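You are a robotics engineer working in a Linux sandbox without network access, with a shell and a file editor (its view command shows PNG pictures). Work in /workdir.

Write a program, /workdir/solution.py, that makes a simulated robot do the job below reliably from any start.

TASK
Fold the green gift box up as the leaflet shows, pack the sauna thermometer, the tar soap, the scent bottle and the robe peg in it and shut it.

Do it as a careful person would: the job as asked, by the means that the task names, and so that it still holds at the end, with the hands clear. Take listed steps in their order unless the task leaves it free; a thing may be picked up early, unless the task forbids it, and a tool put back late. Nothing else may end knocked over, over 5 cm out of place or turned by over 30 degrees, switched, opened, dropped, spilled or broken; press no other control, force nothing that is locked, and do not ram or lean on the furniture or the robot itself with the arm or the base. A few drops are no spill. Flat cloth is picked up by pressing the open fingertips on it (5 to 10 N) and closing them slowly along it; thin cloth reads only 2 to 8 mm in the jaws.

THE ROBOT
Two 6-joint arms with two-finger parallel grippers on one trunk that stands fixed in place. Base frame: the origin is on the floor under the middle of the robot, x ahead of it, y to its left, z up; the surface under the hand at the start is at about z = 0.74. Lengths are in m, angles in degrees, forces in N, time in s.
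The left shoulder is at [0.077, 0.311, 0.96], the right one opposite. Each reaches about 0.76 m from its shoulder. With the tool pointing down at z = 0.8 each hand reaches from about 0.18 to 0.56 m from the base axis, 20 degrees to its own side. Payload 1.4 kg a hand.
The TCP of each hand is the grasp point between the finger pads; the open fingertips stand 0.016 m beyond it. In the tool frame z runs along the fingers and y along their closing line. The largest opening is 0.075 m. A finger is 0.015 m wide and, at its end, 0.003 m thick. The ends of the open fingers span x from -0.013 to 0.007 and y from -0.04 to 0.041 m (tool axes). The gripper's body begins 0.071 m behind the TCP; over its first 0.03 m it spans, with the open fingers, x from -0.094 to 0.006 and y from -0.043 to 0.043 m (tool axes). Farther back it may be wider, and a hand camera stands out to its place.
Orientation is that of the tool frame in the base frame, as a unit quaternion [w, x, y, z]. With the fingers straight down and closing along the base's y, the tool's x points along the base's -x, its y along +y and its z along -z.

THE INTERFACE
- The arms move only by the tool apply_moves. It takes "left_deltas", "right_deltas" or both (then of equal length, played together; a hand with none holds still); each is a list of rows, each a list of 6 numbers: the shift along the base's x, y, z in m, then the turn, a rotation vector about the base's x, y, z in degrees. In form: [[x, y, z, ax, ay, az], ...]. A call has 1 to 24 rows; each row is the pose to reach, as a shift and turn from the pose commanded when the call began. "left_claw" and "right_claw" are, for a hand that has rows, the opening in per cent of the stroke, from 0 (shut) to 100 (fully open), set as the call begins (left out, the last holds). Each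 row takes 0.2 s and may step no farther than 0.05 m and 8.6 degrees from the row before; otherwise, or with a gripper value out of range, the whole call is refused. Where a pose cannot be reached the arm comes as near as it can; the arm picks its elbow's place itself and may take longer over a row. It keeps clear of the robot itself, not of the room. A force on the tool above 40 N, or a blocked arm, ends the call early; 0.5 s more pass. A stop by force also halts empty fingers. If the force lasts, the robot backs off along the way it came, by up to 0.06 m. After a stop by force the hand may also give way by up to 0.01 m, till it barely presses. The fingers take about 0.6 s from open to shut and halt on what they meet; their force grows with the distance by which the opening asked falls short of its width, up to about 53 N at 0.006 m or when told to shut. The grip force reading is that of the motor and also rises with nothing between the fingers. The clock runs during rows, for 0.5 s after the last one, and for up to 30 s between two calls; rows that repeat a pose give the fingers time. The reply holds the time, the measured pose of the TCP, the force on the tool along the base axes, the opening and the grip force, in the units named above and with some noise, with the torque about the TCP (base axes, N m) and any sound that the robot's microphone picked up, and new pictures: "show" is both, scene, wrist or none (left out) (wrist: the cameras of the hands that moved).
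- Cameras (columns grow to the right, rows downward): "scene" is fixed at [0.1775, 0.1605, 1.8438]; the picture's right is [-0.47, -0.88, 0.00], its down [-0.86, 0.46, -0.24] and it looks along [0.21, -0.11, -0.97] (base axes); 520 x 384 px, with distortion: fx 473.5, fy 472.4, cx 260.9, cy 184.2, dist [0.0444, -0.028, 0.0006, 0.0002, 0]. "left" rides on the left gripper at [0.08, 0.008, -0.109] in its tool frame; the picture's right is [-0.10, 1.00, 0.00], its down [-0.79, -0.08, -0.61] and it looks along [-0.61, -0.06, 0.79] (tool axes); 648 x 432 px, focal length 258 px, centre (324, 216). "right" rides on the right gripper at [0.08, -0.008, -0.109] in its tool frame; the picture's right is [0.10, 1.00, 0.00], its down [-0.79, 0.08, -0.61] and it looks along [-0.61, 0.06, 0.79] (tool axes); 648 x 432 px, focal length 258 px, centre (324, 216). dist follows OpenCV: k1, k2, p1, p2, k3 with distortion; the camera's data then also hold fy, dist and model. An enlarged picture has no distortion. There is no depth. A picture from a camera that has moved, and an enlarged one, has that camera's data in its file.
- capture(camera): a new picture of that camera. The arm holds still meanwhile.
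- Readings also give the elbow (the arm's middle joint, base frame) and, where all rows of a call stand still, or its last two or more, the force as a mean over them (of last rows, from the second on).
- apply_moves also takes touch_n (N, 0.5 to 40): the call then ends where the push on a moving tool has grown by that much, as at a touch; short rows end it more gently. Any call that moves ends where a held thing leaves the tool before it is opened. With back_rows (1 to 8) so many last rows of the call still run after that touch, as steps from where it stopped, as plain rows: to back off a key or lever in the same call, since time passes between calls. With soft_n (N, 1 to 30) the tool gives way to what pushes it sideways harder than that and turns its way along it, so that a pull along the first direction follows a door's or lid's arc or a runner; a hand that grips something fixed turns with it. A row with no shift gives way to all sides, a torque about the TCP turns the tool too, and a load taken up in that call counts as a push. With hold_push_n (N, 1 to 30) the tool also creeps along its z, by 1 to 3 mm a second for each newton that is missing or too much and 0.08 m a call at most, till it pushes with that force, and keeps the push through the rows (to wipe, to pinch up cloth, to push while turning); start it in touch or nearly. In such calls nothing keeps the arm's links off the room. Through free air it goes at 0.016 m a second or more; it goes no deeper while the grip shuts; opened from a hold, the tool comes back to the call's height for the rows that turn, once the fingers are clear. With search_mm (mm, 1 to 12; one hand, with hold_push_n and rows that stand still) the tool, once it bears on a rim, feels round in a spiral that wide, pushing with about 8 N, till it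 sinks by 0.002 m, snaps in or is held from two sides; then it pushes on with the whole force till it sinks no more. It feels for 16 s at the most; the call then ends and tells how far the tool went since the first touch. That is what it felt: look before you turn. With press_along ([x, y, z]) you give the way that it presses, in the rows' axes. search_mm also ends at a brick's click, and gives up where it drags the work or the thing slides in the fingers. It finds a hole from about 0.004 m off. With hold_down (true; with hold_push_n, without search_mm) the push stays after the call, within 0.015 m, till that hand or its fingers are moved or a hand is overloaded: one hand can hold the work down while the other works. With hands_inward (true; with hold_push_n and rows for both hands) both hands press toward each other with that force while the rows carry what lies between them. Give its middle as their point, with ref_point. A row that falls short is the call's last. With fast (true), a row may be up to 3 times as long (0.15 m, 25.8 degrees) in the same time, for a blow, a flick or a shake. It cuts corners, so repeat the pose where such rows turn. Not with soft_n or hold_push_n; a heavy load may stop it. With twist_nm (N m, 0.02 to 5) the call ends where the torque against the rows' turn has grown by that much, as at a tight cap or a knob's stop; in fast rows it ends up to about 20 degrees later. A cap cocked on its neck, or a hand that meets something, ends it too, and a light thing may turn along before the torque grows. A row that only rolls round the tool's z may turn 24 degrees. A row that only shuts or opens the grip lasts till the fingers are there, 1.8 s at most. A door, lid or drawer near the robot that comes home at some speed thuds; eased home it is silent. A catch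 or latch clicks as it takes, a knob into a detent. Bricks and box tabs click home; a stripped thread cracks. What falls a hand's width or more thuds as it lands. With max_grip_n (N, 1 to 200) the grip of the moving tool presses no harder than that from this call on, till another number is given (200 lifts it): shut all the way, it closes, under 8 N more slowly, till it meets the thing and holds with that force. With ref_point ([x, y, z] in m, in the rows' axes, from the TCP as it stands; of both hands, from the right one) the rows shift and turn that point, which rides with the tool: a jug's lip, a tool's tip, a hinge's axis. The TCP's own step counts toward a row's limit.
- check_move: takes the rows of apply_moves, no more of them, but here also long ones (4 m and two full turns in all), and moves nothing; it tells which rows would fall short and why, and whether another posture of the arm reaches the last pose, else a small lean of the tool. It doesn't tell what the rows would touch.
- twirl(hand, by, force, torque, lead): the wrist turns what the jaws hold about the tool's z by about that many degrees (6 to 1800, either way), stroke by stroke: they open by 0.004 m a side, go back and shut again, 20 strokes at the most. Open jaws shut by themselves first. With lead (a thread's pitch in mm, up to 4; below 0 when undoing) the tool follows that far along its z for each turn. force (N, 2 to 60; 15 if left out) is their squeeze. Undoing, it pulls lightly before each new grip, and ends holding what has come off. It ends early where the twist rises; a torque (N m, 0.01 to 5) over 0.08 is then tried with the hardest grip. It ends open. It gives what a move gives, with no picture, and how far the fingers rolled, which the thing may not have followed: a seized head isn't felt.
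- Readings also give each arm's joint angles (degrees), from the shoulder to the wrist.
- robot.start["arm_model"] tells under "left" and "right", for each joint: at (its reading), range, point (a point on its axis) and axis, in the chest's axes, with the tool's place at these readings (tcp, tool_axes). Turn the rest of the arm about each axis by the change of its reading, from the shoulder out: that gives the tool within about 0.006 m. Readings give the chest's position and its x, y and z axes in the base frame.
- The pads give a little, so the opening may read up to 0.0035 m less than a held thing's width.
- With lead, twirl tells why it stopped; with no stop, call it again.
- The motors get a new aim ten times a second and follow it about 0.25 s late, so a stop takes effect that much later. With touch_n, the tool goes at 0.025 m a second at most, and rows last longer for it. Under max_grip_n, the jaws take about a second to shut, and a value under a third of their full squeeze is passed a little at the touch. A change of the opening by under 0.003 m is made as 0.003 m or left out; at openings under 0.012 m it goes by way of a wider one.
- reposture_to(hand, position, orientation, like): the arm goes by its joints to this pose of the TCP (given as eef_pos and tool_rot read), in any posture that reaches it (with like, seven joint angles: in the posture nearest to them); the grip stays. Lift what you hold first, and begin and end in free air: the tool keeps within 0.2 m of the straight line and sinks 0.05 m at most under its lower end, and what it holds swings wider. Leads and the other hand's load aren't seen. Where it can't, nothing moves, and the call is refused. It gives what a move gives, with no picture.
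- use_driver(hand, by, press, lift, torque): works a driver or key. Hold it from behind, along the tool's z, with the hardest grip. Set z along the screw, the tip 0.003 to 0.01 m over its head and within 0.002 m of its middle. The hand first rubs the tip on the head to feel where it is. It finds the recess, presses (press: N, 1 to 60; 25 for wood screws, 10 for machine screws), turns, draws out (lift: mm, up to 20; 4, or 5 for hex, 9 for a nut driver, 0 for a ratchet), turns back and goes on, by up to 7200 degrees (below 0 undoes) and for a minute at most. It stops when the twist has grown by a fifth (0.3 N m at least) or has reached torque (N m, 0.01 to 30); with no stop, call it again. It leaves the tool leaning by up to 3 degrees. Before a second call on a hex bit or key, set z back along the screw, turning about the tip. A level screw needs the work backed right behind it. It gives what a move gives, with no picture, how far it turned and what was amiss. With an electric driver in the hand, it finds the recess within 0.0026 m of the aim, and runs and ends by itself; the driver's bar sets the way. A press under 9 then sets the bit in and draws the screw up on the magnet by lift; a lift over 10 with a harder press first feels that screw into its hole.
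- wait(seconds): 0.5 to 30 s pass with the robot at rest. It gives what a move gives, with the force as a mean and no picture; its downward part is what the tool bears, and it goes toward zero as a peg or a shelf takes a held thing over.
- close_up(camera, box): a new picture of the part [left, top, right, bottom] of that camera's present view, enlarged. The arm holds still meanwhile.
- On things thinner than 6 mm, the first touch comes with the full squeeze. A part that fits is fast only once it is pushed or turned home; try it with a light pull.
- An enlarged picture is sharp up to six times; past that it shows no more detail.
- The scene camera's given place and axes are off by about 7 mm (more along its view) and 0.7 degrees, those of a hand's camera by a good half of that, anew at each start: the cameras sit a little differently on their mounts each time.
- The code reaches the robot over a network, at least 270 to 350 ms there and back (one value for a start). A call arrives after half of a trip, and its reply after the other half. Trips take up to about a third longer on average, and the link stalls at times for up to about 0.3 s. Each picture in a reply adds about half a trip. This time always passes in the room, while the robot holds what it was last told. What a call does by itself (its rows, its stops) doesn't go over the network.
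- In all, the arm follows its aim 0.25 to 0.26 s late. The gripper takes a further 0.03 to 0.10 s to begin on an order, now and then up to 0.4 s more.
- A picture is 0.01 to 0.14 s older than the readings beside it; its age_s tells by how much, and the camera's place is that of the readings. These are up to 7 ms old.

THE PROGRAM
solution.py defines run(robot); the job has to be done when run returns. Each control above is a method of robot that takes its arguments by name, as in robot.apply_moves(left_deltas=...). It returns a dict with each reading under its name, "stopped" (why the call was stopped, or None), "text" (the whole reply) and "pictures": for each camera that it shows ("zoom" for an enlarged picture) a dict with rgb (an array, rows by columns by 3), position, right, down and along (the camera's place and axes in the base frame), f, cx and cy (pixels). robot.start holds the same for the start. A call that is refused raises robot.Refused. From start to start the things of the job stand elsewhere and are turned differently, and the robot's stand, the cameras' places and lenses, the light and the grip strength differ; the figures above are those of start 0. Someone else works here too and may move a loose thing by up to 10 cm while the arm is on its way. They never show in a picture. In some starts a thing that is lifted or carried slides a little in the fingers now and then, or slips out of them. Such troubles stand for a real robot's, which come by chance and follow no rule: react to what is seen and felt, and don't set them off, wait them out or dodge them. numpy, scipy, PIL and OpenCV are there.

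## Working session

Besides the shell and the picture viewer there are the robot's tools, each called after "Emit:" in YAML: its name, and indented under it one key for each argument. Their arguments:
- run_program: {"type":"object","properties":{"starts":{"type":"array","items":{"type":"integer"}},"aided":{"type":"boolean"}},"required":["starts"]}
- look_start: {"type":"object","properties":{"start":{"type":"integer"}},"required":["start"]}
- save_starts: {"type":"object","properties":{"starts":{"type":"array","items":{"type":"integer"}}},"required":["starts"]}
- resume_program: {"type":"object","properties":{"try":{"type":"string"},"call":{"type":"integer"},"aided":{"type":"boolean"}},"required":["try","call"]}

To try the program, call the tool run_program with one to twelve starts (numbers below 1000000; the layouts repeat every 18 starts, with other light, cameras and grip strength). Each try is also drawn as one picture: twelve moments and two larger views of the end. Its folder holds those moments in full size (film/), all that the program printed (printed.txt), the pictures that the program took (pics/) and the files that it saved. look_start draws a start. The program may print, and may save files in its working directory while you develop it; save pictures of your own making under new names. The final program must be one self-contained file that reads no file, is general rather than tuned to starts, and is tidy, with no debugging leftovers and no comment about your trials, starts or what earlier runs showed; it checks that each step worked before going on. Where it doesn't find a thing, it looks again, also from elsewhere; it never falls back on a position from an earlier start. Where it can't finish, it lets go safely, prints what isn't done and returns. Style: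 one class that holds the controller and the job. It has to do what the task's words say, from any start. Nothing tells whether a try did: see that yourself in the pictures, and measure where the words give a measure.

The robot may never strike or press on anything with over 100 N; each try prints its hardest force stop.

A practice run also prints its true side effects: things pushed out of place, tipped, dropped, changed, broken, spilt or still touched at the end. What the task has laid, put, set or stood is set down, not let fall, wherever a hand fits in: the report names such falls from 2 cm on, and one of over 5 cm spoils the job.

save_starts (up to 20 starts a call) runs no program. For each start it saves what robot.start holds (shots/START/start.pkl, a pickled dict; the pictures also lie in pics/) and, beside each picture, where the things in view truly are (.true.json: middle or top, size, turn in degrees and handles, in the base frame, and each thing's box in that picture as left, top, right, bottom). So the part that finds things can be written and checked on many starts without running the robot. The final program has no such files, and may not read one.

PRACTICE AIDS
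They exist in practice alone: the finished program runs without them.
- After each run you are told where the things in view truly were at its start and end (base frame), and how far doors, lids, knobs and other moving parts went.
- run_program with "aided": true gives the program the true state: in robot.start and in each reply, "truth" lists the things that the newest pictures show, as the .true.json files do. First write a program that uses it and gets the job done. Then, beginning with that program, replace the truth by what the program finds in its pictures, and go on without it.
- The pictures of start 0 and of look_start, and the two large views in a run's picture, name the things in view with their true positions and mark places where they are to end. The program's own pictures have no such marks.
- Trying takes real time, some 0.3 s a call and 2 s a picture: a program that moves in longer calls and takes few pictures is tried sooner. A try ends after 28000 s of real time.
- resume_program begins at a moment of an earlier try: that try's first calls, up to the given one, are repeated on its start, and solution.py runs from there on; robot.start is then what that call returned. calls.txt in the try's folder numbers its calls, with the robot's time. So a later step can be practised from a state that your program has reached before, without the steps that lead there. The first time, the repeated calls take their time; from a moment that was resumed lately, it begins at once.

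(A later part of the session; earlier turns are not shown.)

Emit:
run_program:
  starts: [377,378,379,380,381,382,383,384,385,386]

```text
start 377: the program ran to its end; ended at 1507 s after 614 calls; force stops 1, the hardest at 40 N; side effects: none; picture: runs/144_start377/film.png
truly, at the start (base frame, m): green gift box middle [0.257, 0.26, 0.741], turned -121.0 degrees; green gift box inside top [0.258, 0.259, 0.743], turned -121.0 degrees; tar soap middle [0.196, 0.553, 0.752], turned -101.0 degrees; scent bottle middle [0.358, -0.057, 0.752], turned 43.0 degrees; robe peg middle [0.501, -0.034, 0.755], turned 138.0 degrees; green gift box right back ear middle [0.283, 0.099, 0.741], turned to 0.0 degrees (shut 90.0, open 0.0); green gift box left side middle [0.321, 0.368, 0.741], turned to 0.0 degrees (shut 90.0, open 0.0); green gift box front wall middle [0.166, 0.314, 0.741], turned to -0.0 degrees (shut 90.0, open 0.0); green gift box right lid wing middle [0.378, 0.054, 0.741], turned to 0.0 degrees (shut 90.0, open 0.0); green gift box back wall middle [0.348, 0.206, 0.741], turned to -0.0 degrees (shut 90.0, open 0.0); green gift box wall top middle [0.143, 0.328, 0.741], turned to -0.0 degrees (shut 90.0, open 0.0); green gift box left front ear middle [0.229, 0.423, 0.741], turned to -0.0 degrees (shut 90.0, open 0.0); green gift box right side middle [0.193, 0.152, 0.741], turned to 0.0 degrees (shut 90.0, open 0.0); green gift box left back ear middle [0.412, 0.314, 0.741], turned to 0.0 degrees (shut 90.0, open 0.0); green gift box inner wall middle [0.119, 0.342, 0.741], turned to -0.0 degrees (shut 90.0, open 0.0); green gift box lid middle [0.434, 0.155, 0.741], turned to 0.0 degrees (shut 90.0, open 0.0)
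truly, at the end (base frame, m): green gift box middle [0.345, 0.0, 0.741], turned 180.0 degrees; leaflet middle [0.483, 0.503, 0.873], turned -48.0 degrees; green gift box wall top middle [0.346, 0.079, 0.79], turned to 89.6 degrees (shut 90.0, open 0.0); green gift box front wall middle [0.346, 0.082, 0.766], turned to 89.5 degrees (shut 90.0, open 0.0); green gift box back wall middle [0.345, -0.082, 0.766], turned to 87.5 degrees (shut 90.0, open 0.0); green gift box inner wall middle [0.346, 0.076, 0.766], turned to 90.9 degrees (shut 90.0, open 0.0); green gift box lid flap middle [0.346, 0.071, 0.765], turned to 83.8 degrees (shut 90.0, open 0.0); green gift box left back ear middle [0.419, -0.078, 0.765], turned to 89.5 degrees (shut 90.0, open 0.0); green gift box lid middle [0.345, -0.007, 0.787], turned to 94.4 degrees (shut 90.0, open 0.0)
truly, parts that move: green gift box right back ear turns from 90 (shut) to 0 (open) degrees: 0 at the start, -78 to 161.2 on the way, 89.5 at the end; green gift box left side turns from 90 (shut) to 0 (open) degrees: 0 at the start, 0 to 160.2 on the way, 91.4 at the end; green gift box front wall turns from 90 (shut) to 0 (open) degrees: -0 at the start, -0.5 to 90.7 on the way, 89.5 at the end; green gift box right lid wing turns from 90 (shut) to 0 (open) degrees: 0 at the start, 0 to 172 on the way, 98.9 at the end; green gift box back wall turns from 90 (shut) to 0 (open) degrees: -0 at the start, -1.5 to 90.5 on the way, 87.5 at the end; green gift box wall top turns from 90 (shut) to 0 (open) degrees: -0 at the start, -0.4 to 98.3 on the way, 89.6 at the end; green gift box left front ear turns from 90 (shut) to 0 (open) degrees: -0 at the start, -76.1 to 165.1 on the way, 89.6 at the end; green gift box right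 side turns from 90 (shut) to 0 (open) degrees: 0 at the start, 0 to 160.7 on the way, 91 at the end

start 378: the program ran to its end; ended at 1335 s after 560 calls; force stops 0; side effects: none; picture: runs/144_start378/film.png
truly, at the start (base frame, m): green gift box middle [0.347, 0.009, 0.741], turned -166.0 degrees; sauna thermometer middle [0.52, 0.206, 0.752], turned 115.0 degrees; green gift box inside top [0.348, 0.008, 0.743], turned -166.0 degrees; tar soap middle [0.466, 0.365, 0.752], turned -55.0 degrees; scent bottle middle [0.255, -0.38, 0.752], turned -120.0 degrees; robe peg middle [0.385, -0.379, 0.755], turned 104.0 degrees; green gift box wall top middle [0.316, 0.139, 0.741], turned to -0.0 degrees (shut 90.0, open 0.0); green gift box front wall middle [0.322, 0.112, 0.741], turned to -0.0 degrees (shut 90.0, open 0.0); green gift box inner wall middle [0.309, 0.165, 0.741], turned to -0.0 degrees (shut 90.0, open 0.0); green gift box right front ear middle [0.2, 0.084, 0.741], turned to -0.0 degrees (shut 90.0, open 0.0); green gift box left front ear middle [0.444, 0.143, 0.741], turned to -0.0 degrees (shut 90.0, open 0.0); green gift box right back ear middle [0.25, -0.123, 0.741], turned to 0.0 degrees (shut 90.0, open 0.0); green gift box right lid wing middle [0.285, -0.222, 0.741], turned to 0.0 degrees (shut 90.0, open 0.0); green gift box back wall middle [0.372, -0.094, 0.741], turned to -0.0 degrees (shut 90.0, open 0.0); green gift box right side middle [0.225, -0.021, 0.741], turned to 0.0 degrees (shut 90.0, open 0.0); green gift box lid middle [0.396, -0.191, 0.741], turned to 0.0 degrees (shut 90.0, open 0.0)
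truly, at the end (base frame, m): green gift box middle [0.349, 0.006, 0.741], turned -179.0 degrees; green gift box inside top [0.349, 0.004, 0.743], turned -179.0 degrees; green gift box wall top middle [0.347, 0.084, 0.79], turned to 89.7 degrees (shut 90.0, open 0.0); green gift box front wall middle [0.347, 0.088, 0.766], turned to 89.5 degrees (shut 90.0, open 0.0); green gift box back wall middle [0.351, -0.077, 0.766], turned to 87.5 degrees (shut 90.0, open 0.0); green gift box inner wall middle [0.348, 0.081, 0.766], turned to 90.8 degrees (shut 90.0, open 0.0); green gift box lid flap middle [0.348, 0.076, 0.765], turned to 84.1 degrees (shut 90.0, open 0.0); green gift box lid middle [0.349, -0.001, 0.787], turned to 94.2 degrees (shut 90.0, open 0.0)
truly, parts that move: green gift box wall top turns from 90 (shut) to 0 (open) degrees: -0 at the start, -0.3 to 98.1 on the way, 89.7 at the end; green gift box front wall turns from 90 (shut) to 0 (open) degrees: -0 at the start, -0.8 to 90.6 on the way, 89.5 at the end; green gift box inner wall turns from 90 (shut) to 0 (open) degrees: -0 at the start, -0 to 111 on the way, 90.8 at the end; green gift box right front ear turns from 90 (shut) to 0 (open) degrees: -0 at the start, -77.4 to 161.6 on the way, 89.6 at the end; green gift box left front ear turns from 90 (shut) to 0 (open) degrees: -0 at the start, -74.9 to 163.6 on the way, 89.6 at the end; green gift box right back ear turns from 90 (shut) to 0 (open) degrees: 0 at the start, -77.4 to 162.3 on the way, 89.5 at the end; green gift box right lid wing turns from 90 (shut) to 0 (open) degrees: 0 at the start, 0 to 166.2 on the way, 95.2 at the end; green gift box back wall turns from 90 (shut) to 0 (open) degrees: -0 at the start, -1.5 to 90.5 on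 the way, 87.5 at the end

start 379: the program ran to its end; ended at 1339 s after 574 calls; force stops 0; side effects: none; picture: runs/144_start379/film.png
truly, at the start (base frame, m): green gift box middle [0.334, -0.017, 0.741], turned -4.0 degrees; sauna thermometer middle [0.341, 0.368, 0.752], turned 136.0 degrees; green gift box inside top [0.334, -0.016, 0.743], turned -4.0 degrees; tar soap middle [0.502, 0.288, 0.752], turned 4.0 degrees; scent bottle middle [0.358, -0.509, 0.752], turned -128.0 degrees; robe peg middle [0.424, -0.341, 0.755], turned -98.0 degrees; green gift box back wall middle [0.34, 0.088, 0.741], turned to -0.0 degrees (shut 90.0, open 0.0); green gift box lid middle [0.346, 0.189, 0.741], turned to 0.0 degrees (shut 90.0, open 0.0); green gift box left back ear middle [0.215, 0.095, 0.741], turned to 0.0 degrees (shut 90.0, open 0.0); green gift box wall top middle [0.325, -0.15, 0.741], turned to -0.0 degrees (shut 90.0, open 0.0); green gift box left lid wing middle [0.231, 0.199, 0.741], turned to 0.0 degrees (shut 90.0, open 0.0); green gift box front wall middle [0.327, -0.123, 0.741], turned to -0.0 degrees (shut 90.0, open 0.0); green gift box inner wall middle [0.324, -0.177, 0.741], turned to 0.0 degrees (shut 90.0, open 0.0); green gift box left front ear middle [0.202, -0.117, 0.741], turned to -0.0 degrees (shut 90.0, open 0.0); green gift box right back ear middle [0.465, 0.08, 0.741], turned to 0.0 degrees (shut 90.0, open 0.0); green gift box right lid wing middle [0.462, 0.185, 0.741], turned to 0.0 degrees (shut 90.0, open 0.0)
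truly, at the end (base frame, m): green gift box middle [0.347, -0.02, 0.741], turned -3.0 degrees; green gift box wall top middle [0.344, -0.099, 0.79], turned to 87.1 degrees (shut 90.0, open 0.0); green gift box front wall middle [0.344, -0.102, 0.766], turned to 89.4 degrees (shut 90.0, open 0.0); green gift box inner wall middle [0.344, -0.095, 0.766], turned to 92.0 degrees (shut 90.0, open 0.0); green gift box back wall middle [0.351, 0.062, 0.766], turned to 87.4 degrees (shut 90.0, open 0.0); green gift box lid flap middle [0.344, -0.091, 0.768], turned to 86.6 degrees (shut 90.0, open 0.0); green gift box right back ear middle [0.425, 0.055, 0.765], turned to 89.5 degrees (shut 90.0, open 0.0); green gift box lid middle [0.348, -0.013, 0.789], turned to 93.1 degrees (shut 90.0, open 0.0)
truly, parts that move: green gift box back wall turns from 90 (shut) to 0 (open) degrees: -0 at the start, -1.4 to 90.5 on the way, 87.4 at the end; green gift box lid turns from 90 (shut) to 0 (open) degrees: 0 at the start, -0.4 to 94.9 on the way, 93.1 at the end; green gift box left back ear turns from 90 (shut) to 0 (open) degrees: 0 at the start, -76.2 to 161.8 on the way, 89.5 at the end; green gift box wall top turns from 90 (shut) to 0 (open) degrees: -0 at the start, -0.3 to 95.3 on the way, 87.1 at the end; green gift box left lid wing turns from 90 (shut) to 0 (open) degrees: 0 at the start, 0 to 164 on the way, 94.2 at the end; green gift box front wall turns from 90 (shut) to 0 (open) degrees: -0 at the start, -1.5 to 90.6 on the way, 89.4 at the end; green gift box inner wall turns from 90 (shut) to 0 (open) degrees: 0 at the start, 0 to 115 on the way, 92 at the end; green gift box left front ear turns from 90 (shut) to 0 (open) degrees: -0 at the start, -76.3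 to 164 on the way, 89.6 at the end

start 380: the program ran to its end; ended at 1312 s after 554 calls; force stops 0; side effects: none; picture: runs/144_start380/film.png
truly, at the start (base frame, m): green gift box middle [0.35, 0.085, 0.741], turned 165.0 degrees; sauna thermometer middle [0.409, 0.457, 0.752], turned -136.0 degrees; green gift box inside top [0.349, 0.083, 0.743], turned 165.0 degrees; tar soap middle [0.53, 0.381, 0.752], turned 133.0 degrees; scent bottle middle [0.516, -0.092, 0.752], turned -89.0 degrees; robe peg middle [0.389, -0.323, 0.755], turned -73.0 degrees; green gift box inner wall middle [0.39, 0.24, 0.741], turned to -0.0 degrees (shut 90.0, open 0.0); green gift box wall top middle [0.383, 0.214, 0.741], turned to -0.0 degrees (shut 90.0, open 0.0); green gift box right front ear middle [0.255, 0.221, 0.741], turned to -0.0 degrees (shut 90.0, open 0.0); green gift box front wall middle [0.376, 0.187, 0.741], turned to -0.0 degrees (shut 90.0, open 0.0); green gift box lid flap middle [0.273, -0.207, 0.741], turned to 0.0 degrees (shut 90.0, open 0.0); green gift box right side middle [0.228, 0.117, 0.741], turned to 0.0 degrees (shut 90.0, open 0.0); green gift box left front ear middle [0.498, 0.157, 0.741], turned to -0.0 degrees (shut 90.0, open 0.0); green gift box left lid wing middle [0.408, -0.147, 0.741], turned to 0.0 degrees (shut 90.0, open 0.0); green gift box lid middle [0.297, -0.115, 0.741], turned to 0.0 degrees (shut 90.0, open 0.0); green gift box left side middle [0.471, 0.053, 0.741], turned to 0.0 degrees (shut 90.0, open 0.0)
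truly, at the end (base frame, m): green gift box middle [0.357, 0.012, 0.741], turned -179.0 degrees; green gift box inside top [0.357, 0.011, 0.743], turned -179.0 degrees; green gift box wall top middle [0.355, 0.091, 0.79], turned to 88.5 degrees (shut 90.0, open 0.0); green gift box front wall middle [0.355, 0.094, 0.766], turned to 89.4 degrees (shut 90.0, open 0.0); green gift box back wall middle [0.359, -0.07, 0.766], turned to 87.5 degrees (shut 90.0, open 0.0); green gift box inner wall middle [0.355, 0.087, 0.766], turned to 90.6 degrees (shut 90.0, open 0.0); green gift box lid flap middle [0.355, 0.083, 0.765], turned to 85.3 degrees (shut 90.0, open 0.0); green gift box left back ear middle [0.433, -0.064, 0.765], turned to 89.5 degrees (shut 90.0, open 0.0); green gift box lid middle [0.357, 0.005, 0.787], turned to 94.4 degrees (shut 90.0, open 0.0)
truly, parts that move: green gift box inner wall turns from 90 (shut) to 0 (open) degrees: -0 at the start, -0.2 to 104.1 on the way, 90.6 at the end; green gift box wall top turns from 90 (shut) to 0 (open) degrees: -0 at the start, -0.2 to 97.8 on the way, 88.5 at the end; green gift box right front ear turns from 90 (shut) to 0 (open) degrees: -0 at the start, -77.1 to 162.1 on the way, 89.6 at the end; green gift box front wall turns from 90 (shut) to 0 (open) degrees: -0 at the start, -1.6 to 90.6 on the way, 89.4 at the end; green gift box lid flap turns from 90 (shut) to 0 (open) degrees: 0 at the start, 0 to 126.7 on the way, 85.3 at the end; green gift box right side turns from 90 (shut) to 0 (open) degrees: 0 at the start, 0 to 160.4 on the way, 91.5 at the end; green gift box left front ear turns from 90 (shut) to 0 (open) degrees: -0 at the start, -73.7 to 161 on the way, 89.6 at the end; green gift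 box left lid wing turns from 90 (shut) to 0 (open) degrees: 0 at the start, 0 to 164.9 on the way, 95.2 at the end

start 381: the program ran to its end; ended at 1585 s after 674 calls; force stops 0; side effects: none; picture: runs/144_start381/film.png
truly, at the start (base frame, m): green gift box middle [0.283, 0.064, 0.741], turned 171.0 degrees; sauna thermometer middle [0.444, 0.355, 0.752], turned -81.0 degrees; green gift box inside top [0.283, 0.063, 0.743], turned 171.0 degrees; tar soap middle [0.264, 0.345, 0.752], turned 167.0 degrees; scent bottle middle [0.508, -0.36, 0.752], turned 28.0 degrees; robe peg middle [0.347, -0.393, 0.755], turned -178.0 degrees; green gift box front wall middle [0.299, 0.169, 0.741], turned to -0.0 degrees (shut 90.0, open 0.0); green gift box wall top middle [0.303, 0.196, 0.741], turned to -0.0 degrees (shut 90.0, open 0.0); green gift box left front ear middle [0.423, 0.152, 0.741], turned to -0.0 degrees (shut 90.0, open 0.0); green gift box inner wall middle [0.307, 0.223, 0.741], turned to -0.0 degrees (shut 90.0, open 0.0); green gift box left side middle [0.407, 0.046, 0.741], turned to 0.0 degrees (shut 90.0, open 0.0); green gift box back wall middle [0.267, -0.04, 0.741], turned to -0.0 degrees (shut 90.0, open 0.0); green gift box left back ear middle [0.391, -0.058, 0.741], turned to 0.0 degrees (shut 90.0, open 0.0); leaflet middle [0.604, -0.034, 0.873], turned -82.0 degrees; green gift box lid flap middle [0.238, -0.234, 0.741], turned to 0.0 degrees (shut 90.0, open 0.0); green gift box lid middle [0.252, -0.14, 0.741], turned to 0.0 degrees (shut 90.0, open 0.0)
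truly, at the end (base frame, m): green gift box middle [0.355, 0.004, 0.741], turned -180.0 degrees; green gift box inside top [0.355, 0.002, 0.743], turned -180.0 degrees; green gift box wall top middle [0.355, 0.082, 0.789], turned to 93.4 degrees (shut 90.0, open 0.0); green gift box front wall middle [0.355, 0.085, 0.766], turned to 89.4 degrees (shut 90.0, open 0.0); green gift box inner wall middle [0.355, 0.078, 0.766], turned to 85.8 degrees (shut 90.0, open 0.0); green gift box back wall middle [0.356, -0.079, 0.766], turned to 87.6 degrees (shut 90.0, open 0.0); green gift box lid flap middle [0.355, 0.074, 0.763], turned to 84.8 degrees (shut 90.0, open 0.0); green gift box left back ear middle [0.43, -0.074, 0.765], turned to 89.5 degrees (shut 90.0, open 0.0)
truly, parts that move: green gift box front wall turns from 90 (shut) to 0 (open) degrees: -0 at the start, -0.7 to 90.6 on the way, 89.4 at the end; green gift box wall top turns from 90 (shut) to 0 (open) degrees: -0 at the start, -0.3 to 97 on the way, 93.4 at the end; green gift box left front ear turns from 90 (shut) to 0 (open) degrees: -0 at the start, -76.4 to 161.5 on the way, 89.6 at the end; green gift box inner wall turns from 90 (shut) to 0 (open) degrees: -0 at the start, -0 to 111 on the way, 85.8 at the end; green gift box left side turns from 90 (shut) to 0 (open) degrees: 0 at the start, 0 to 160.3 on the way, 90.4 at the end; green gift box back wall turns from 90 (shut) to 0 (open) degrees: -0 at the start, -1.4 to 90.6 on the way, 87.6 at the end; green gift box left back ear turns from 90 (shut) to 0 (open) degrees: 0 at the start, -76.4 to 158.5 on the way, 89.5 at the end; green gift box lid flap turns from 90 (shut) to 0 (open) degrees: 0 at the start, 0 to 130.8 on the way,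 84.8 at the end

start 382: the program ran to its end; ended at 1361 s after 583 calls; force stops 1, the hardest at 40 N; side effects: none; picture: runs/144_start382/film.png
truly, at the start (base frame, m): green gift box middle [0.392, -0.123, 0.741], turned 171.0 degrees; sauna thermometer middle [0.467, 0.199, 0.752], turned -40.0 degrees; green gift box inside top [0.392, -0.125, 0.743], turned 171.0 degrees; tar soap middle [0.35, 0.219, 0.752], turned 15.0 degrees; scent bottle middle [0.566, -0.317, 0.752], turned 102.0 degrees; robe peg middle [0.469, -0.534, 0.755], turned 0.0 degrees; green gift box right front ear middle [0.284, 0.002, 0.741], turned to -0.0 degrees (shut 90.0, open 0.0); green gift box right side middle [0.268, -0.104, 0.741], turned to 0.0 degrees (shut 90.0, open 0.0); green gift box wall top middle [0.412, 0.009, 0.741], turned to -0.0 degrees (shut 90.0, open 0.0); green gift box front wall middle [0.408, -0.018, 0.741], turned to -0.0 degrees (shut 90.0, open 0.0); green gift box inner wall middle [0.416, 0.035, 0.741], turned to -0.0 degrees (shut 90.0, open 0.0); green gift box right lid wing middle [0.246, -0.313, 0.741], turned to 0.0 degrees (shut 90.0, open 0.0); green gift box right back ear middle [0.252, -0.208, 0.741], turned to 0.0 degrees (shut 90.0, open 0.0); green gift box lid middle [0.361, -0.327, 0.741], turned to 0.0 degrees (shut 90.0, open 0.0); green gift box back wall middle [0.376, -0.228, 0.741], turned to -0.0 degrees (shut 90.0, open 0.0); green gift box lid flap middle [0.347, -0.422, 0.741], turned to 0.0 degrees (shut 90.0, open 0.0)
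truly, at the end (base frame, m): green gift box middle [0.354, 0.016, 0.741], turned -176.0 degrees; green gift box wall top middle [0.349, 0.095, 0.79], turned to 90.1 degrees (shut 90.0, open 0.0); green gift box back wall middle [0.36, -0.066, 0.766], turned to 87.5 degrees (shut 90.0, open 0.0); green gift box front wall middle [0.349, 0.098, 0.766], turned to 89.4 degrees (shut 90.0, open 0.0); green gift box inner wall middle [0.349, 0.091, 0.766], turned to 89.1 degrees (shut 90.0, open 0.0); green gift box lid flap middle [0.349, 0.086, 0.764], turned to 85.0 degrees (shut 90.0, open 0.0); green gift box left back ear middle [0.434, -0.057, 0.765], turned to 89.5 degrees (shut 90.0, open 0.0); green gift box lid middle [0.355, 0.009, 0.786], turned to 94.7 degrees (shut 90.0, open 0.0)
truly, parts that move: green gift box right front ear turns from 90 (shut) to 0 (open) degrees: -0 at the start, -77.4 to 163.1 on the way, 89.6 at the end; green gift box right side turns from 90 (shut) to 0 (open) degrees: 0 at the start, 0 to 160.5 on the way, 91.5 at the end; green gift box wall top turns from 90 (shut) to 0 (open) degrees: -0 at the start, -0.3 to 98 on the way, 90.1 at the end; green gift box front wall turns from 90 (shut) to 0 (open) degrees: -0 at the start, -1.1 to 90.6 on the way, 89.4 at the end; green gift box inner wall turns from 90 (shut) to 0 (open) degrees: -0 at the start, -0.4 to 109.7 on the way, 89.1 at the end; green gift box right lid wing turns from 90 (shut) to 0 (open) degrees: 0 at the start, 0 to 166.5 on the way, 95.5 at the end; green gift box right back ear turns from 90 (shut) to 0 (open) degrees: 0 at the start, -77.3 to 163.9 on the way, 89.5 at the end; green gift box lid turns from 90 (shut) to 0 (open) degrees: 0 at the start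, -0.6 to 94.9 on the way, 94.7 at the end

start 383: the program ran to its end; ended at 1347 s after 551 calls; force stops 0; side effects: none; picture: runs/144_start383/film.png
truly, at the start (base frame, m): green gift box middle [0.439, 0.141, 0.741], turned 165.0 degrees; sauna thermometer middle [0.452, 0.487, 0.752], turned 131.0 degrees; green gift box inside top [0.438, 0.139, 0.743], turned 165.0 degrees; tar soap middle [0.349, 0.497, 0.752], turned -70.0 degrees; scent bottle middle [0.321, -0.305, 0.752], turned -9.0 degrees; robe peg middle [0.513, -0.332, 0.755], turned -39.0 degrees; green gift box right lid wing middle [0.272, -0.03, 0.741], turned to 0.0 degrees (shut 90.0, open 0.0); green gift box lid middle [0.384, -0.058, 0.741], turned to 0.0 degrees (shut 90.0, open 0.0); green gift box lid flap middle [0.358, -0.151, 0.741], turned to 0.0 degrees (shut 90.0, open 0.0); green gift box right front ear middle [0.346, 0.278, 0.741], turned to -0.0 degrees (shut 90.0, open 0.0); green gift box right side middle [0.318, 0.174, 0.741], turned to 0.0 degrees (shut 90.0, open 0.0); green gift box right back ear middle [0.29, 0.073, 0.741], turned to 0.0 degrees (shut 90.0, open 0.0); green gift box back wall middle [0.411, 0.039, 0.741], turned to -0.0 degrees (shut 90.0, open 0.0); green gift box front wall middle [0.467, 0.243, 0.741], turned to -0.0 degrees (shut 90.0, open 0.0); green gift box wall top middle [0.474, 0.269, 0.741], turned to -0.0 degrees (shut 90.0, open 0.0); green gift box inner wall middle [0.481, 0.295, 0.741], turned to -0.0 degrees (shut 90.0, open 0.0)
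truly, at the end (base frame, m): green gift box middle [0.364, 0.006, 0.741], turned -179.0 degrees; green gift box inside top [0.364, 0.004, 0.743], turned -179.0 degrees; green gift box wall top middle [0.363, 0.085, 0.79], turned to 88.3 degrees (shut 90.0, open 0.0); green gift box front wall middle [0.363, 0.088, 0.766], turned to 89.5 degrees (shut 90.0, open 0.0); green gift box inner wall middle [0.363, 0.081, 0.766], turned to 92.0 degrees (shut 90.0, open 0.0); green gift box lid flap middle [0.363, 0.077, 0.765], turned to 83.9 degrees (shut 90.0, open 0.0); green gift box back wall middle [0.365, -0.077, 0.766], turned to 87.5 degrees (shut 90.0, open 0.0); green gift box left back ear middle [0.439, -0.071, 0.765], turned to 89.5 degrees (shut 90.0, open 0.0)
truly, parts that move: green gift box right lid wing turns from 90 (shut) to 0 (open) degrees: 0 at the start, 0 to 164.9 on the way, 95.2 at the end; green gift box lid turns from 90 (shut) to 0 (open) degrees: 0 at the start, -0.3 to 94.9 on the way, 94.4 at the end; green gift box lid flap turns from 90 (shut) to 0 (open) degrees: 0 at the start, 0 to 122.3 on the way, 83.9 at the end; green gift box right front ear turns from 90 (shut) to 0 (open) degrees: -0 at the start, -75.9 to 161.5 on the way, 89.6 at the end; green gift box right side turns from 90 (shut) to 0 (open) degrees: 0 at the start, 0 to 160.1 on the way, 91.2 at the end; green gift box right back ear turns from 90 (shut) to 0 (open) degrees: 0 at the start, -75.8 to 161.8 on the way, 89.5 at the end; green gift box back wall turns from 90 (shut) to 0 (open) degrees: -0 at the start, -1.5 to 90.5 on the way, 87.5 at the end; green gift box front wall turns from 90 (shut) to 0 (open) degrees: -0 at the start, -1.3 to 90.6 on the way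, 89.5 at the end

start 384: the program ran to its end; ended at 1333 s after 554 calls; force stops 0; side effects: none; picture: runs/144_start384/film.png
truly, at the start (base frame, m): green gift box middle [0.339, 0.028, 0.741], turned -161.0 degrees; sauna thermometer middle [0.472, 0.338, 0.752], turned 115.0 degrees; green gift box inside top [0.339, 0.026, 0.743], turned -161.0 degrees; tar soap middle [0.53, 0.205, 0.752], turned -64.0 degrees; scent bottle middle [0.543, -0.381, 0.752], turned 51.0 degrees; robe peg middle [0.35, -0.356, 0.755], turned -102.0 degrees; green gift box front wall middle [0.304, 0.128, 0.741], turned to -0.0 degrees (shut 90.0, open 0.0); green gift box wall top middle [0.295, 0.154, 0.741], turned to -0.0 degrees (shut 90.0, open 0.0); green gift box right back ear middle [0.255, -0.113, 0.741], turned to 0.0 degrees (shut 90.0, open 0.0); green gift box inner wall middle [0.286, 0.179, 0.741], turned to -0.0 degrees (shut 90.0, open 0.0); green gift box right lid wing middle [0.298, -0.208, 0.741], turned to 0.0 degrees (shut 90.0, open 0.0); green gift box back wall middle [0.373, -0.072, 0.741], turned to -0.0 degrees (shut 90.0, open 0.0); green gift box lid middle [0.406, -0.167, 0.741], turned to 0.0 degrees (shut 90.0, open 0.0); green gift box left front ear middle [0.422, 0.17, 0.741], turned to -0.0 degrees (shut 90.0, open 0.0); green gift box right front ear middle [0.185, 0.088, 0.741], turned to -0.0 degrees (shut 90.0, open 0.0); green gift box right side middle [0.22, -0.013, 0.741], turned to 0.0 degrees (shut 90.0, open 0.0)
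truly, at the end (base frame, m): green gift box middle [0.349, 0.002, 0.741], turned 180.0 degrees; green gift box inside top [0.349, 0.001, 0.743], turned 180.0 degrees; green gift box wall top middle [0.349, 0.081, 0.79], turned to 88.7 degrees (shut 90.0, open 0.0); green gift box front wall middle [0.349, 0.084, 0.766], turned to 89.4 degrees (shut 90.0, open 0.0); green gift box back wall middle [0.349, -0.08, 0.766], turned to 87.5 degrees (shut 90.0, open 0.0); green gift box inner wall middle [0.349, 0.077, 0.766], turned to 91.1 degrees (shut 90.0, open 0.0); green gift box lid flap middle [0.349, 0.073, 0.766], turned to 84.9 degrees (shut 90.0, open 0.0); green gift box left back ear middle [0.423, -0.076, 0.765], turned to 89.5 degrees (shut 90.0, open 0.0); green gift box lid middle [0.349, -0.005, 0.787], turned to 94.0 degrees (shut 90.0, open 0.0)
truly, parts that move: green gift box front wall turns from 90 (shut) to 0 (open) degrees: -0 at the start, -1.5 to 90.6 on the way, 89.4 at the end; green gift box wall top turns from 90 (shut) to 0 (open) degrees: -0 at the start, -0.3 to 97.8 on the way, 88.7 at the end; green gift box right back ear turns from 90 (shut) to 0 (open) degrees: 0 at the start, -77.5 to 162 on the way, 89.5 at the end; green gift box inner wall turns from 90 (shut) to 0 (open) degrees: -0 at the start, -0 to 109.4 on the way, 91.1 at the end; green gift box right lid wing turns from 90 (shut) to 0 (open) degrees: 0 at the start, 0 to 168 on the way, 96.4 at the end; green gift box back wall turns from 90 (shut) to 0 (open) degrees: -0 at the start, -1.5 to 90.6 on the way, 87.5 at the end; green gift box lid turns from 90 (shut) to 0 (open) degrees: 0 at the start, -0.5 to 94.9 on the way, 94 at the end; green gift box left front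 ear turns from 90 (shut) to 0 (open) degrees: -0 at the start, -75.1 to 164.8 on the way, 89.6 at the end

start 385: the program ran to its end; ended at 1349 s after 569 calls; force stops 0; side effects: none; picture: runs/144_start385/film.png
truly, at the start (base frame, m): green gift box middle [0.347, 0.041, 0.741], turned -173.0 degrees; sauna thermometer middle [0.426, 0.403, 0.752], turned -173.0 degrees; green gift box inside top [0.347, 0.039, 0.743], turned -173.0 degrees; tar soap middle [0.326, 0.31, 0.752], turned -125.0 degrees; scent bottle middle [0.332, -0.353, 0.752], turned 179.0 degrees; robe peg middle [0.576, -0.272, 0.755], turned 136.0 degrees; green gift box inner wall middle [0.328, 0.2, 0.741], turned to -0.0 degrees (shut 90.0, open 0.0); green gift box wall top middle [0.331, 0.173, 0.741], turned to -0.0 degrees (shut 90.0, open 0.0); green gift box front wall middle [0.334, 0.146, 0.741], turned to -0.0 degrees (shut 90.0, open 0.0); green gift box left front ear middle [0.459, 0.162, 0.741], turned to -0.0 degrees (shut 90.0, open 0.0); green gift box lid middle [0.37, -0.164, 0.741], turned to 0.0 degrees (shut 90.0, open 0.0); green gift box right lid wing middle [0.256, -0.18, 0.741], turned to 0.0 degrees (shut 90.0, open 0.0); green gift box back wall middle [0.359, -0.064, 0.741], turned to -0.0 degrees (shut 90.0, open 0.0); green gift box right back ear middle [0.234, -0.078, 0.741], turned to 0.0 degrees (shut 90.0, open 0.0); green gift box left side middle [0.471, 0.056, 0.741], turned to 0.0 degrees (shut 90.0, open 0.0); green gift box right front ear middle [0.21, 0.133, 0.741], turned to -0.0 degrees (shut 90.0, open 0.0)
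truly, at the end (base frame, m): green gift box middle [0.366, 0.0, 0.741], turned 179.0 degrees; green gift box inside top [0.366, -0.001, 0.743], turned 179.0 degrees; green gift box wall top middle [0.367, 0.079, 0.79], turned to 88.4 degrees (shut 90.0, open 0.0); green gift box back wall middle [0.365, -0.082, 0.766], turned to 87.6 degrees (shut 90.0, open 0.0); green gift box front wall middle [0.367, 0.082, 0.766], turned to 89.5 degrees (shut 90.0, open 0.0); green gift box inner wall middle [0.367, 0.076, 0.766], turned to 92.1 degrees (shut 90.0, open 0.0); green gift box lid flap middle [0.367, 0.071, 0.763], turned to 83.2 degrees (shut 90.0, open 0.0); green gift box left back ear middle [0.439, -0.079, 0.765], turned to 89.5 degrees (shut 90.0, open 0.0); green gift box lid middle [0.366, -0.007, 0.786], turned to 94.9 degrees (shut 90.0, open 0.0)
truly, parts that move: green gift box inner wall turns from 90 (shut) to 0 (open) degrees: -0 at the start, -0.4 to 114.2 on the way, 92.1 at the end; green gift box wall top turns from 90 (shut) to 0 (open) degrees: -0 at the start, -0.3 to 98 on the way, 88.4 at the end; green gift box front wall turns from 90 (shut) to 0 (open) degrees: -0 at the start, -1.1 to 90.6 on the way, 89.5 at the end; green gift box left front ear turns from 90 (shut) to 0 (open) degrees: -0 at the start, -73.9 to 161.8 on the way, 89.6 at the end; green gift box lid turns from 90 (shut) to 0 (open) degrees: 0 at the start, -0.5 to 94.9 on the way, 94.9 at the end; green gift box right lid wing turns from 90 (shut) to 0 (open) degrees: 0 at the start, 0 to 164.4 on the way, 94.7 at the end; green gift box back wall turns from 90 (shut) to 0 (open) degrees: -0 at the start, -1.5 to 90.6 on the way, 87.6 at the end; green gift box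 right back ear turns from 90 (shut) to 0 (open) degrees: 0 at the start, -76 to 162.4 on the way, 89.5 at the end

start 386: the program ran to its end; ended at 1340 s after 559 calls; force stops 1, the hardest at 40 N; side effects: none; picture: runs/144_start386/film.png
truly, at the start (base frame, m): green gift box middle [0.41, 0.033, 0.741], turned -175.0 degrees; sauna thermometer middle [0.527, 0.305, 0.752], turned -162.0 degrees; green gift box inside top [0.41, 0.031, 0.743], turned -175.0 degrees; tar soap middle [0.351, 0.326, 0.752], turned 142.0 degrees; scent bottle middle [0.442, -0.377, 0.752], turned 161.0 degrees; robe peg middle [0.246, -0.259, 0.755], turned -102.0 degrees; green gift box right back ear middle [0.294, -0.083, 0.741], turned to 0.0 degrees (shut 90.0, open 0.0); green gift box right side middle [0.285, 0.022, 0.741], turned to 0.0 degrees (shut 90.0, open 0.0); green gift box right lid wing middle [0.314, -0.186, 0.741], turned to 0.0 degrees (shut 90.0, open 0.0); green gift box back wall middle [0.419, -0.072, 0.741], turned to -0.0 degrees (shut 90.0, open 0.0); green gift box lid middle [0.428, -0.172, 0.741], turned to 0.0 degrees (shut 90.0, open 0.0); green gift box right front ear middle [0.275, 0.129, 0.741], turned to -0.0 degrees (shut 90.0, open 0.0); green gift box lid flap middle [0.437, -0.268, 0.741], turned to 0.0 degrees (shut 90.0, open 0.0); green gift box front wall middle [0.4, 0.139, 0.741], turned to -0.0 degrees (shut 90.0, open 0.0); green gift box wall top middle [0.398, 0.166, 0.741], turned to -0.0 degrees (shut 90.0, open 0.0); green gift box left back ear middle [0.544, -0.06, 0.741], turned to 0.0 degrees (shut 90.0, open 0.0)
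truly, at the end (base frame, m): green gift box middle [0.337, 0.01, 0.741], turned -179.0 degrees; green gift box inside top [0.337, 0.008, 0.743], turned -179.0 degrees; green gift box wall top middle [0.336, 0.088, 0.79], turned to 88.8 degrees (shut 90.0, open 0.0); green gift box front wall middle [0.336, 0.092, 0.766], turned to 89.5 degrees (shut 90.0, open 0.0); green gift box inner wall middle [0.336, 0.085, 0.766], turned to 91.6 degrees (shut 90.0, open 0.0); green gift box back wall middle [0.338, -0.073, 0.766], turned to 87.5 degrees (shut 90.0, open 0.0); green gift box lid flap middle [0.336, 0.081, 0.766], turned to 84.3 degrees (shut 90.0, open 0.0); green gift box lid middle [0.337, 0.003, 0.787], turned to 94.0 degrees (shut 90.0, open 0.0)
truly, parts that move: green gift box right back ear turns from 90 (shut) to 0 (open) degrees: 0 at the start, -77 to 161.7 on the way, 89.5 at the end; green gift box right side turns from 90 (shut) to 0 (open) degrees: 0 at the start, 0 to 160.5 on the way, 91.2 at the end; green gift box right lid wing turns from 90 (shut) to 0 (open) degrees: 0 at the start, 0 to 163.1 on the way, 94 at the end; green gift box back wall turns from 90 (shut) to 0 (open) degrees: -0 at the start, -1.5 to 90.6 on the way, 87.5 at the end; green gift box lid turns from 90 (shut) to 0 (open) degrees: 0 at the start, -0.2 to 94.9 on the way, 94 at the end; green gift box right front ear turns from 90 (shut) to 0 (open) degrees: -0 at the start, -77 to 161.4 on the way, 89.6 at the end; green gift box lid flap turns from 90 (shut) to 0 (open) degrees: 0 at the start, 0 to 125.3 on the way, 84.3 at the end; green gift box front wall turns from 90 (shut) to 0 (open) degrees: -0 at the start, -0.3 to 90.6 on the way, 89.5 at the end
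```

```bash
cd /workdir && cp bak/solution_run143.py solution.py; tools/sm 144 | sed 's/s[0-9]*@[0-9]* //g'; tools/st 144; python3 tools/endpics 144
```

```text
== 144_start377 end@614 
[431 1066s] TROUBLE stopped in row 6 (right hand): the force on the tool passed its limit at 40 N (the readings are from after the stop) | fold:1639>nip:1558>send:634
== 144_start378 end@560 
== 144_start379 end@574 
== 144_start380 end@554 
== 144_start381 end@674 
== 144_start382 end@583 
[143 351s] TROUBLE stopped in row 1 (left hand): the force on the tool passed its limit at 40 N (the readings are from after the stop) | fold:1639>nip:1556>send:634
== 144_start383 end@551 
== 144_start384 end@554 
== 144_start385 end@569 
== 144_start386 end@559 
[321 782s] TROUBLE stopped in row 5 (right hand): the force on the tool passed its limit at 40 N (the readings are from after the stop) | act:1841>roll_front:1809>go_fron
median       64   45    3   40   36   43   41   61   36   35   23   10   21   20   19   20   34    4    1
144_377     64   33    3   73   36   43   41   61   36   35   39   10   41   20   20   20   34    4    1 
144_378     64   60    3   32   36   43   41   61   36   35   23   10   20   19   19   19   34    4    1 
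144_379     88   49    4   33   36   43   41   61   36   35   23   10   19   19   20   18   34    4    1 
144_380     64   46    3   40   36   43   41   61   36   35   23   10   20   19   19   19   34    4    1 
144_381     66   60    3   42  105*  53   51   61   35   48   23   10   19   20   20   19   34    4    1 
144_382     65   45    4   64   36   44   41   61   36   35   23   10   19   23   19   19   34    4    1 
144_383     65   30    3   40   35   43   41   61   36   48   23   10   19   20   19   19   34    4    1 
144_384     66   45    3   40   36   43   41   61   36   35   23   10   19   19   19   19   34    4    1 
144_385     64   62    3   40   36   43   41   61   36   35   23   10   19   19   19   19   34    4    1 
144_386     65   60    3   32   35   43   41   61   35   35   23   10   19   20   19   19   34    4    1 
```

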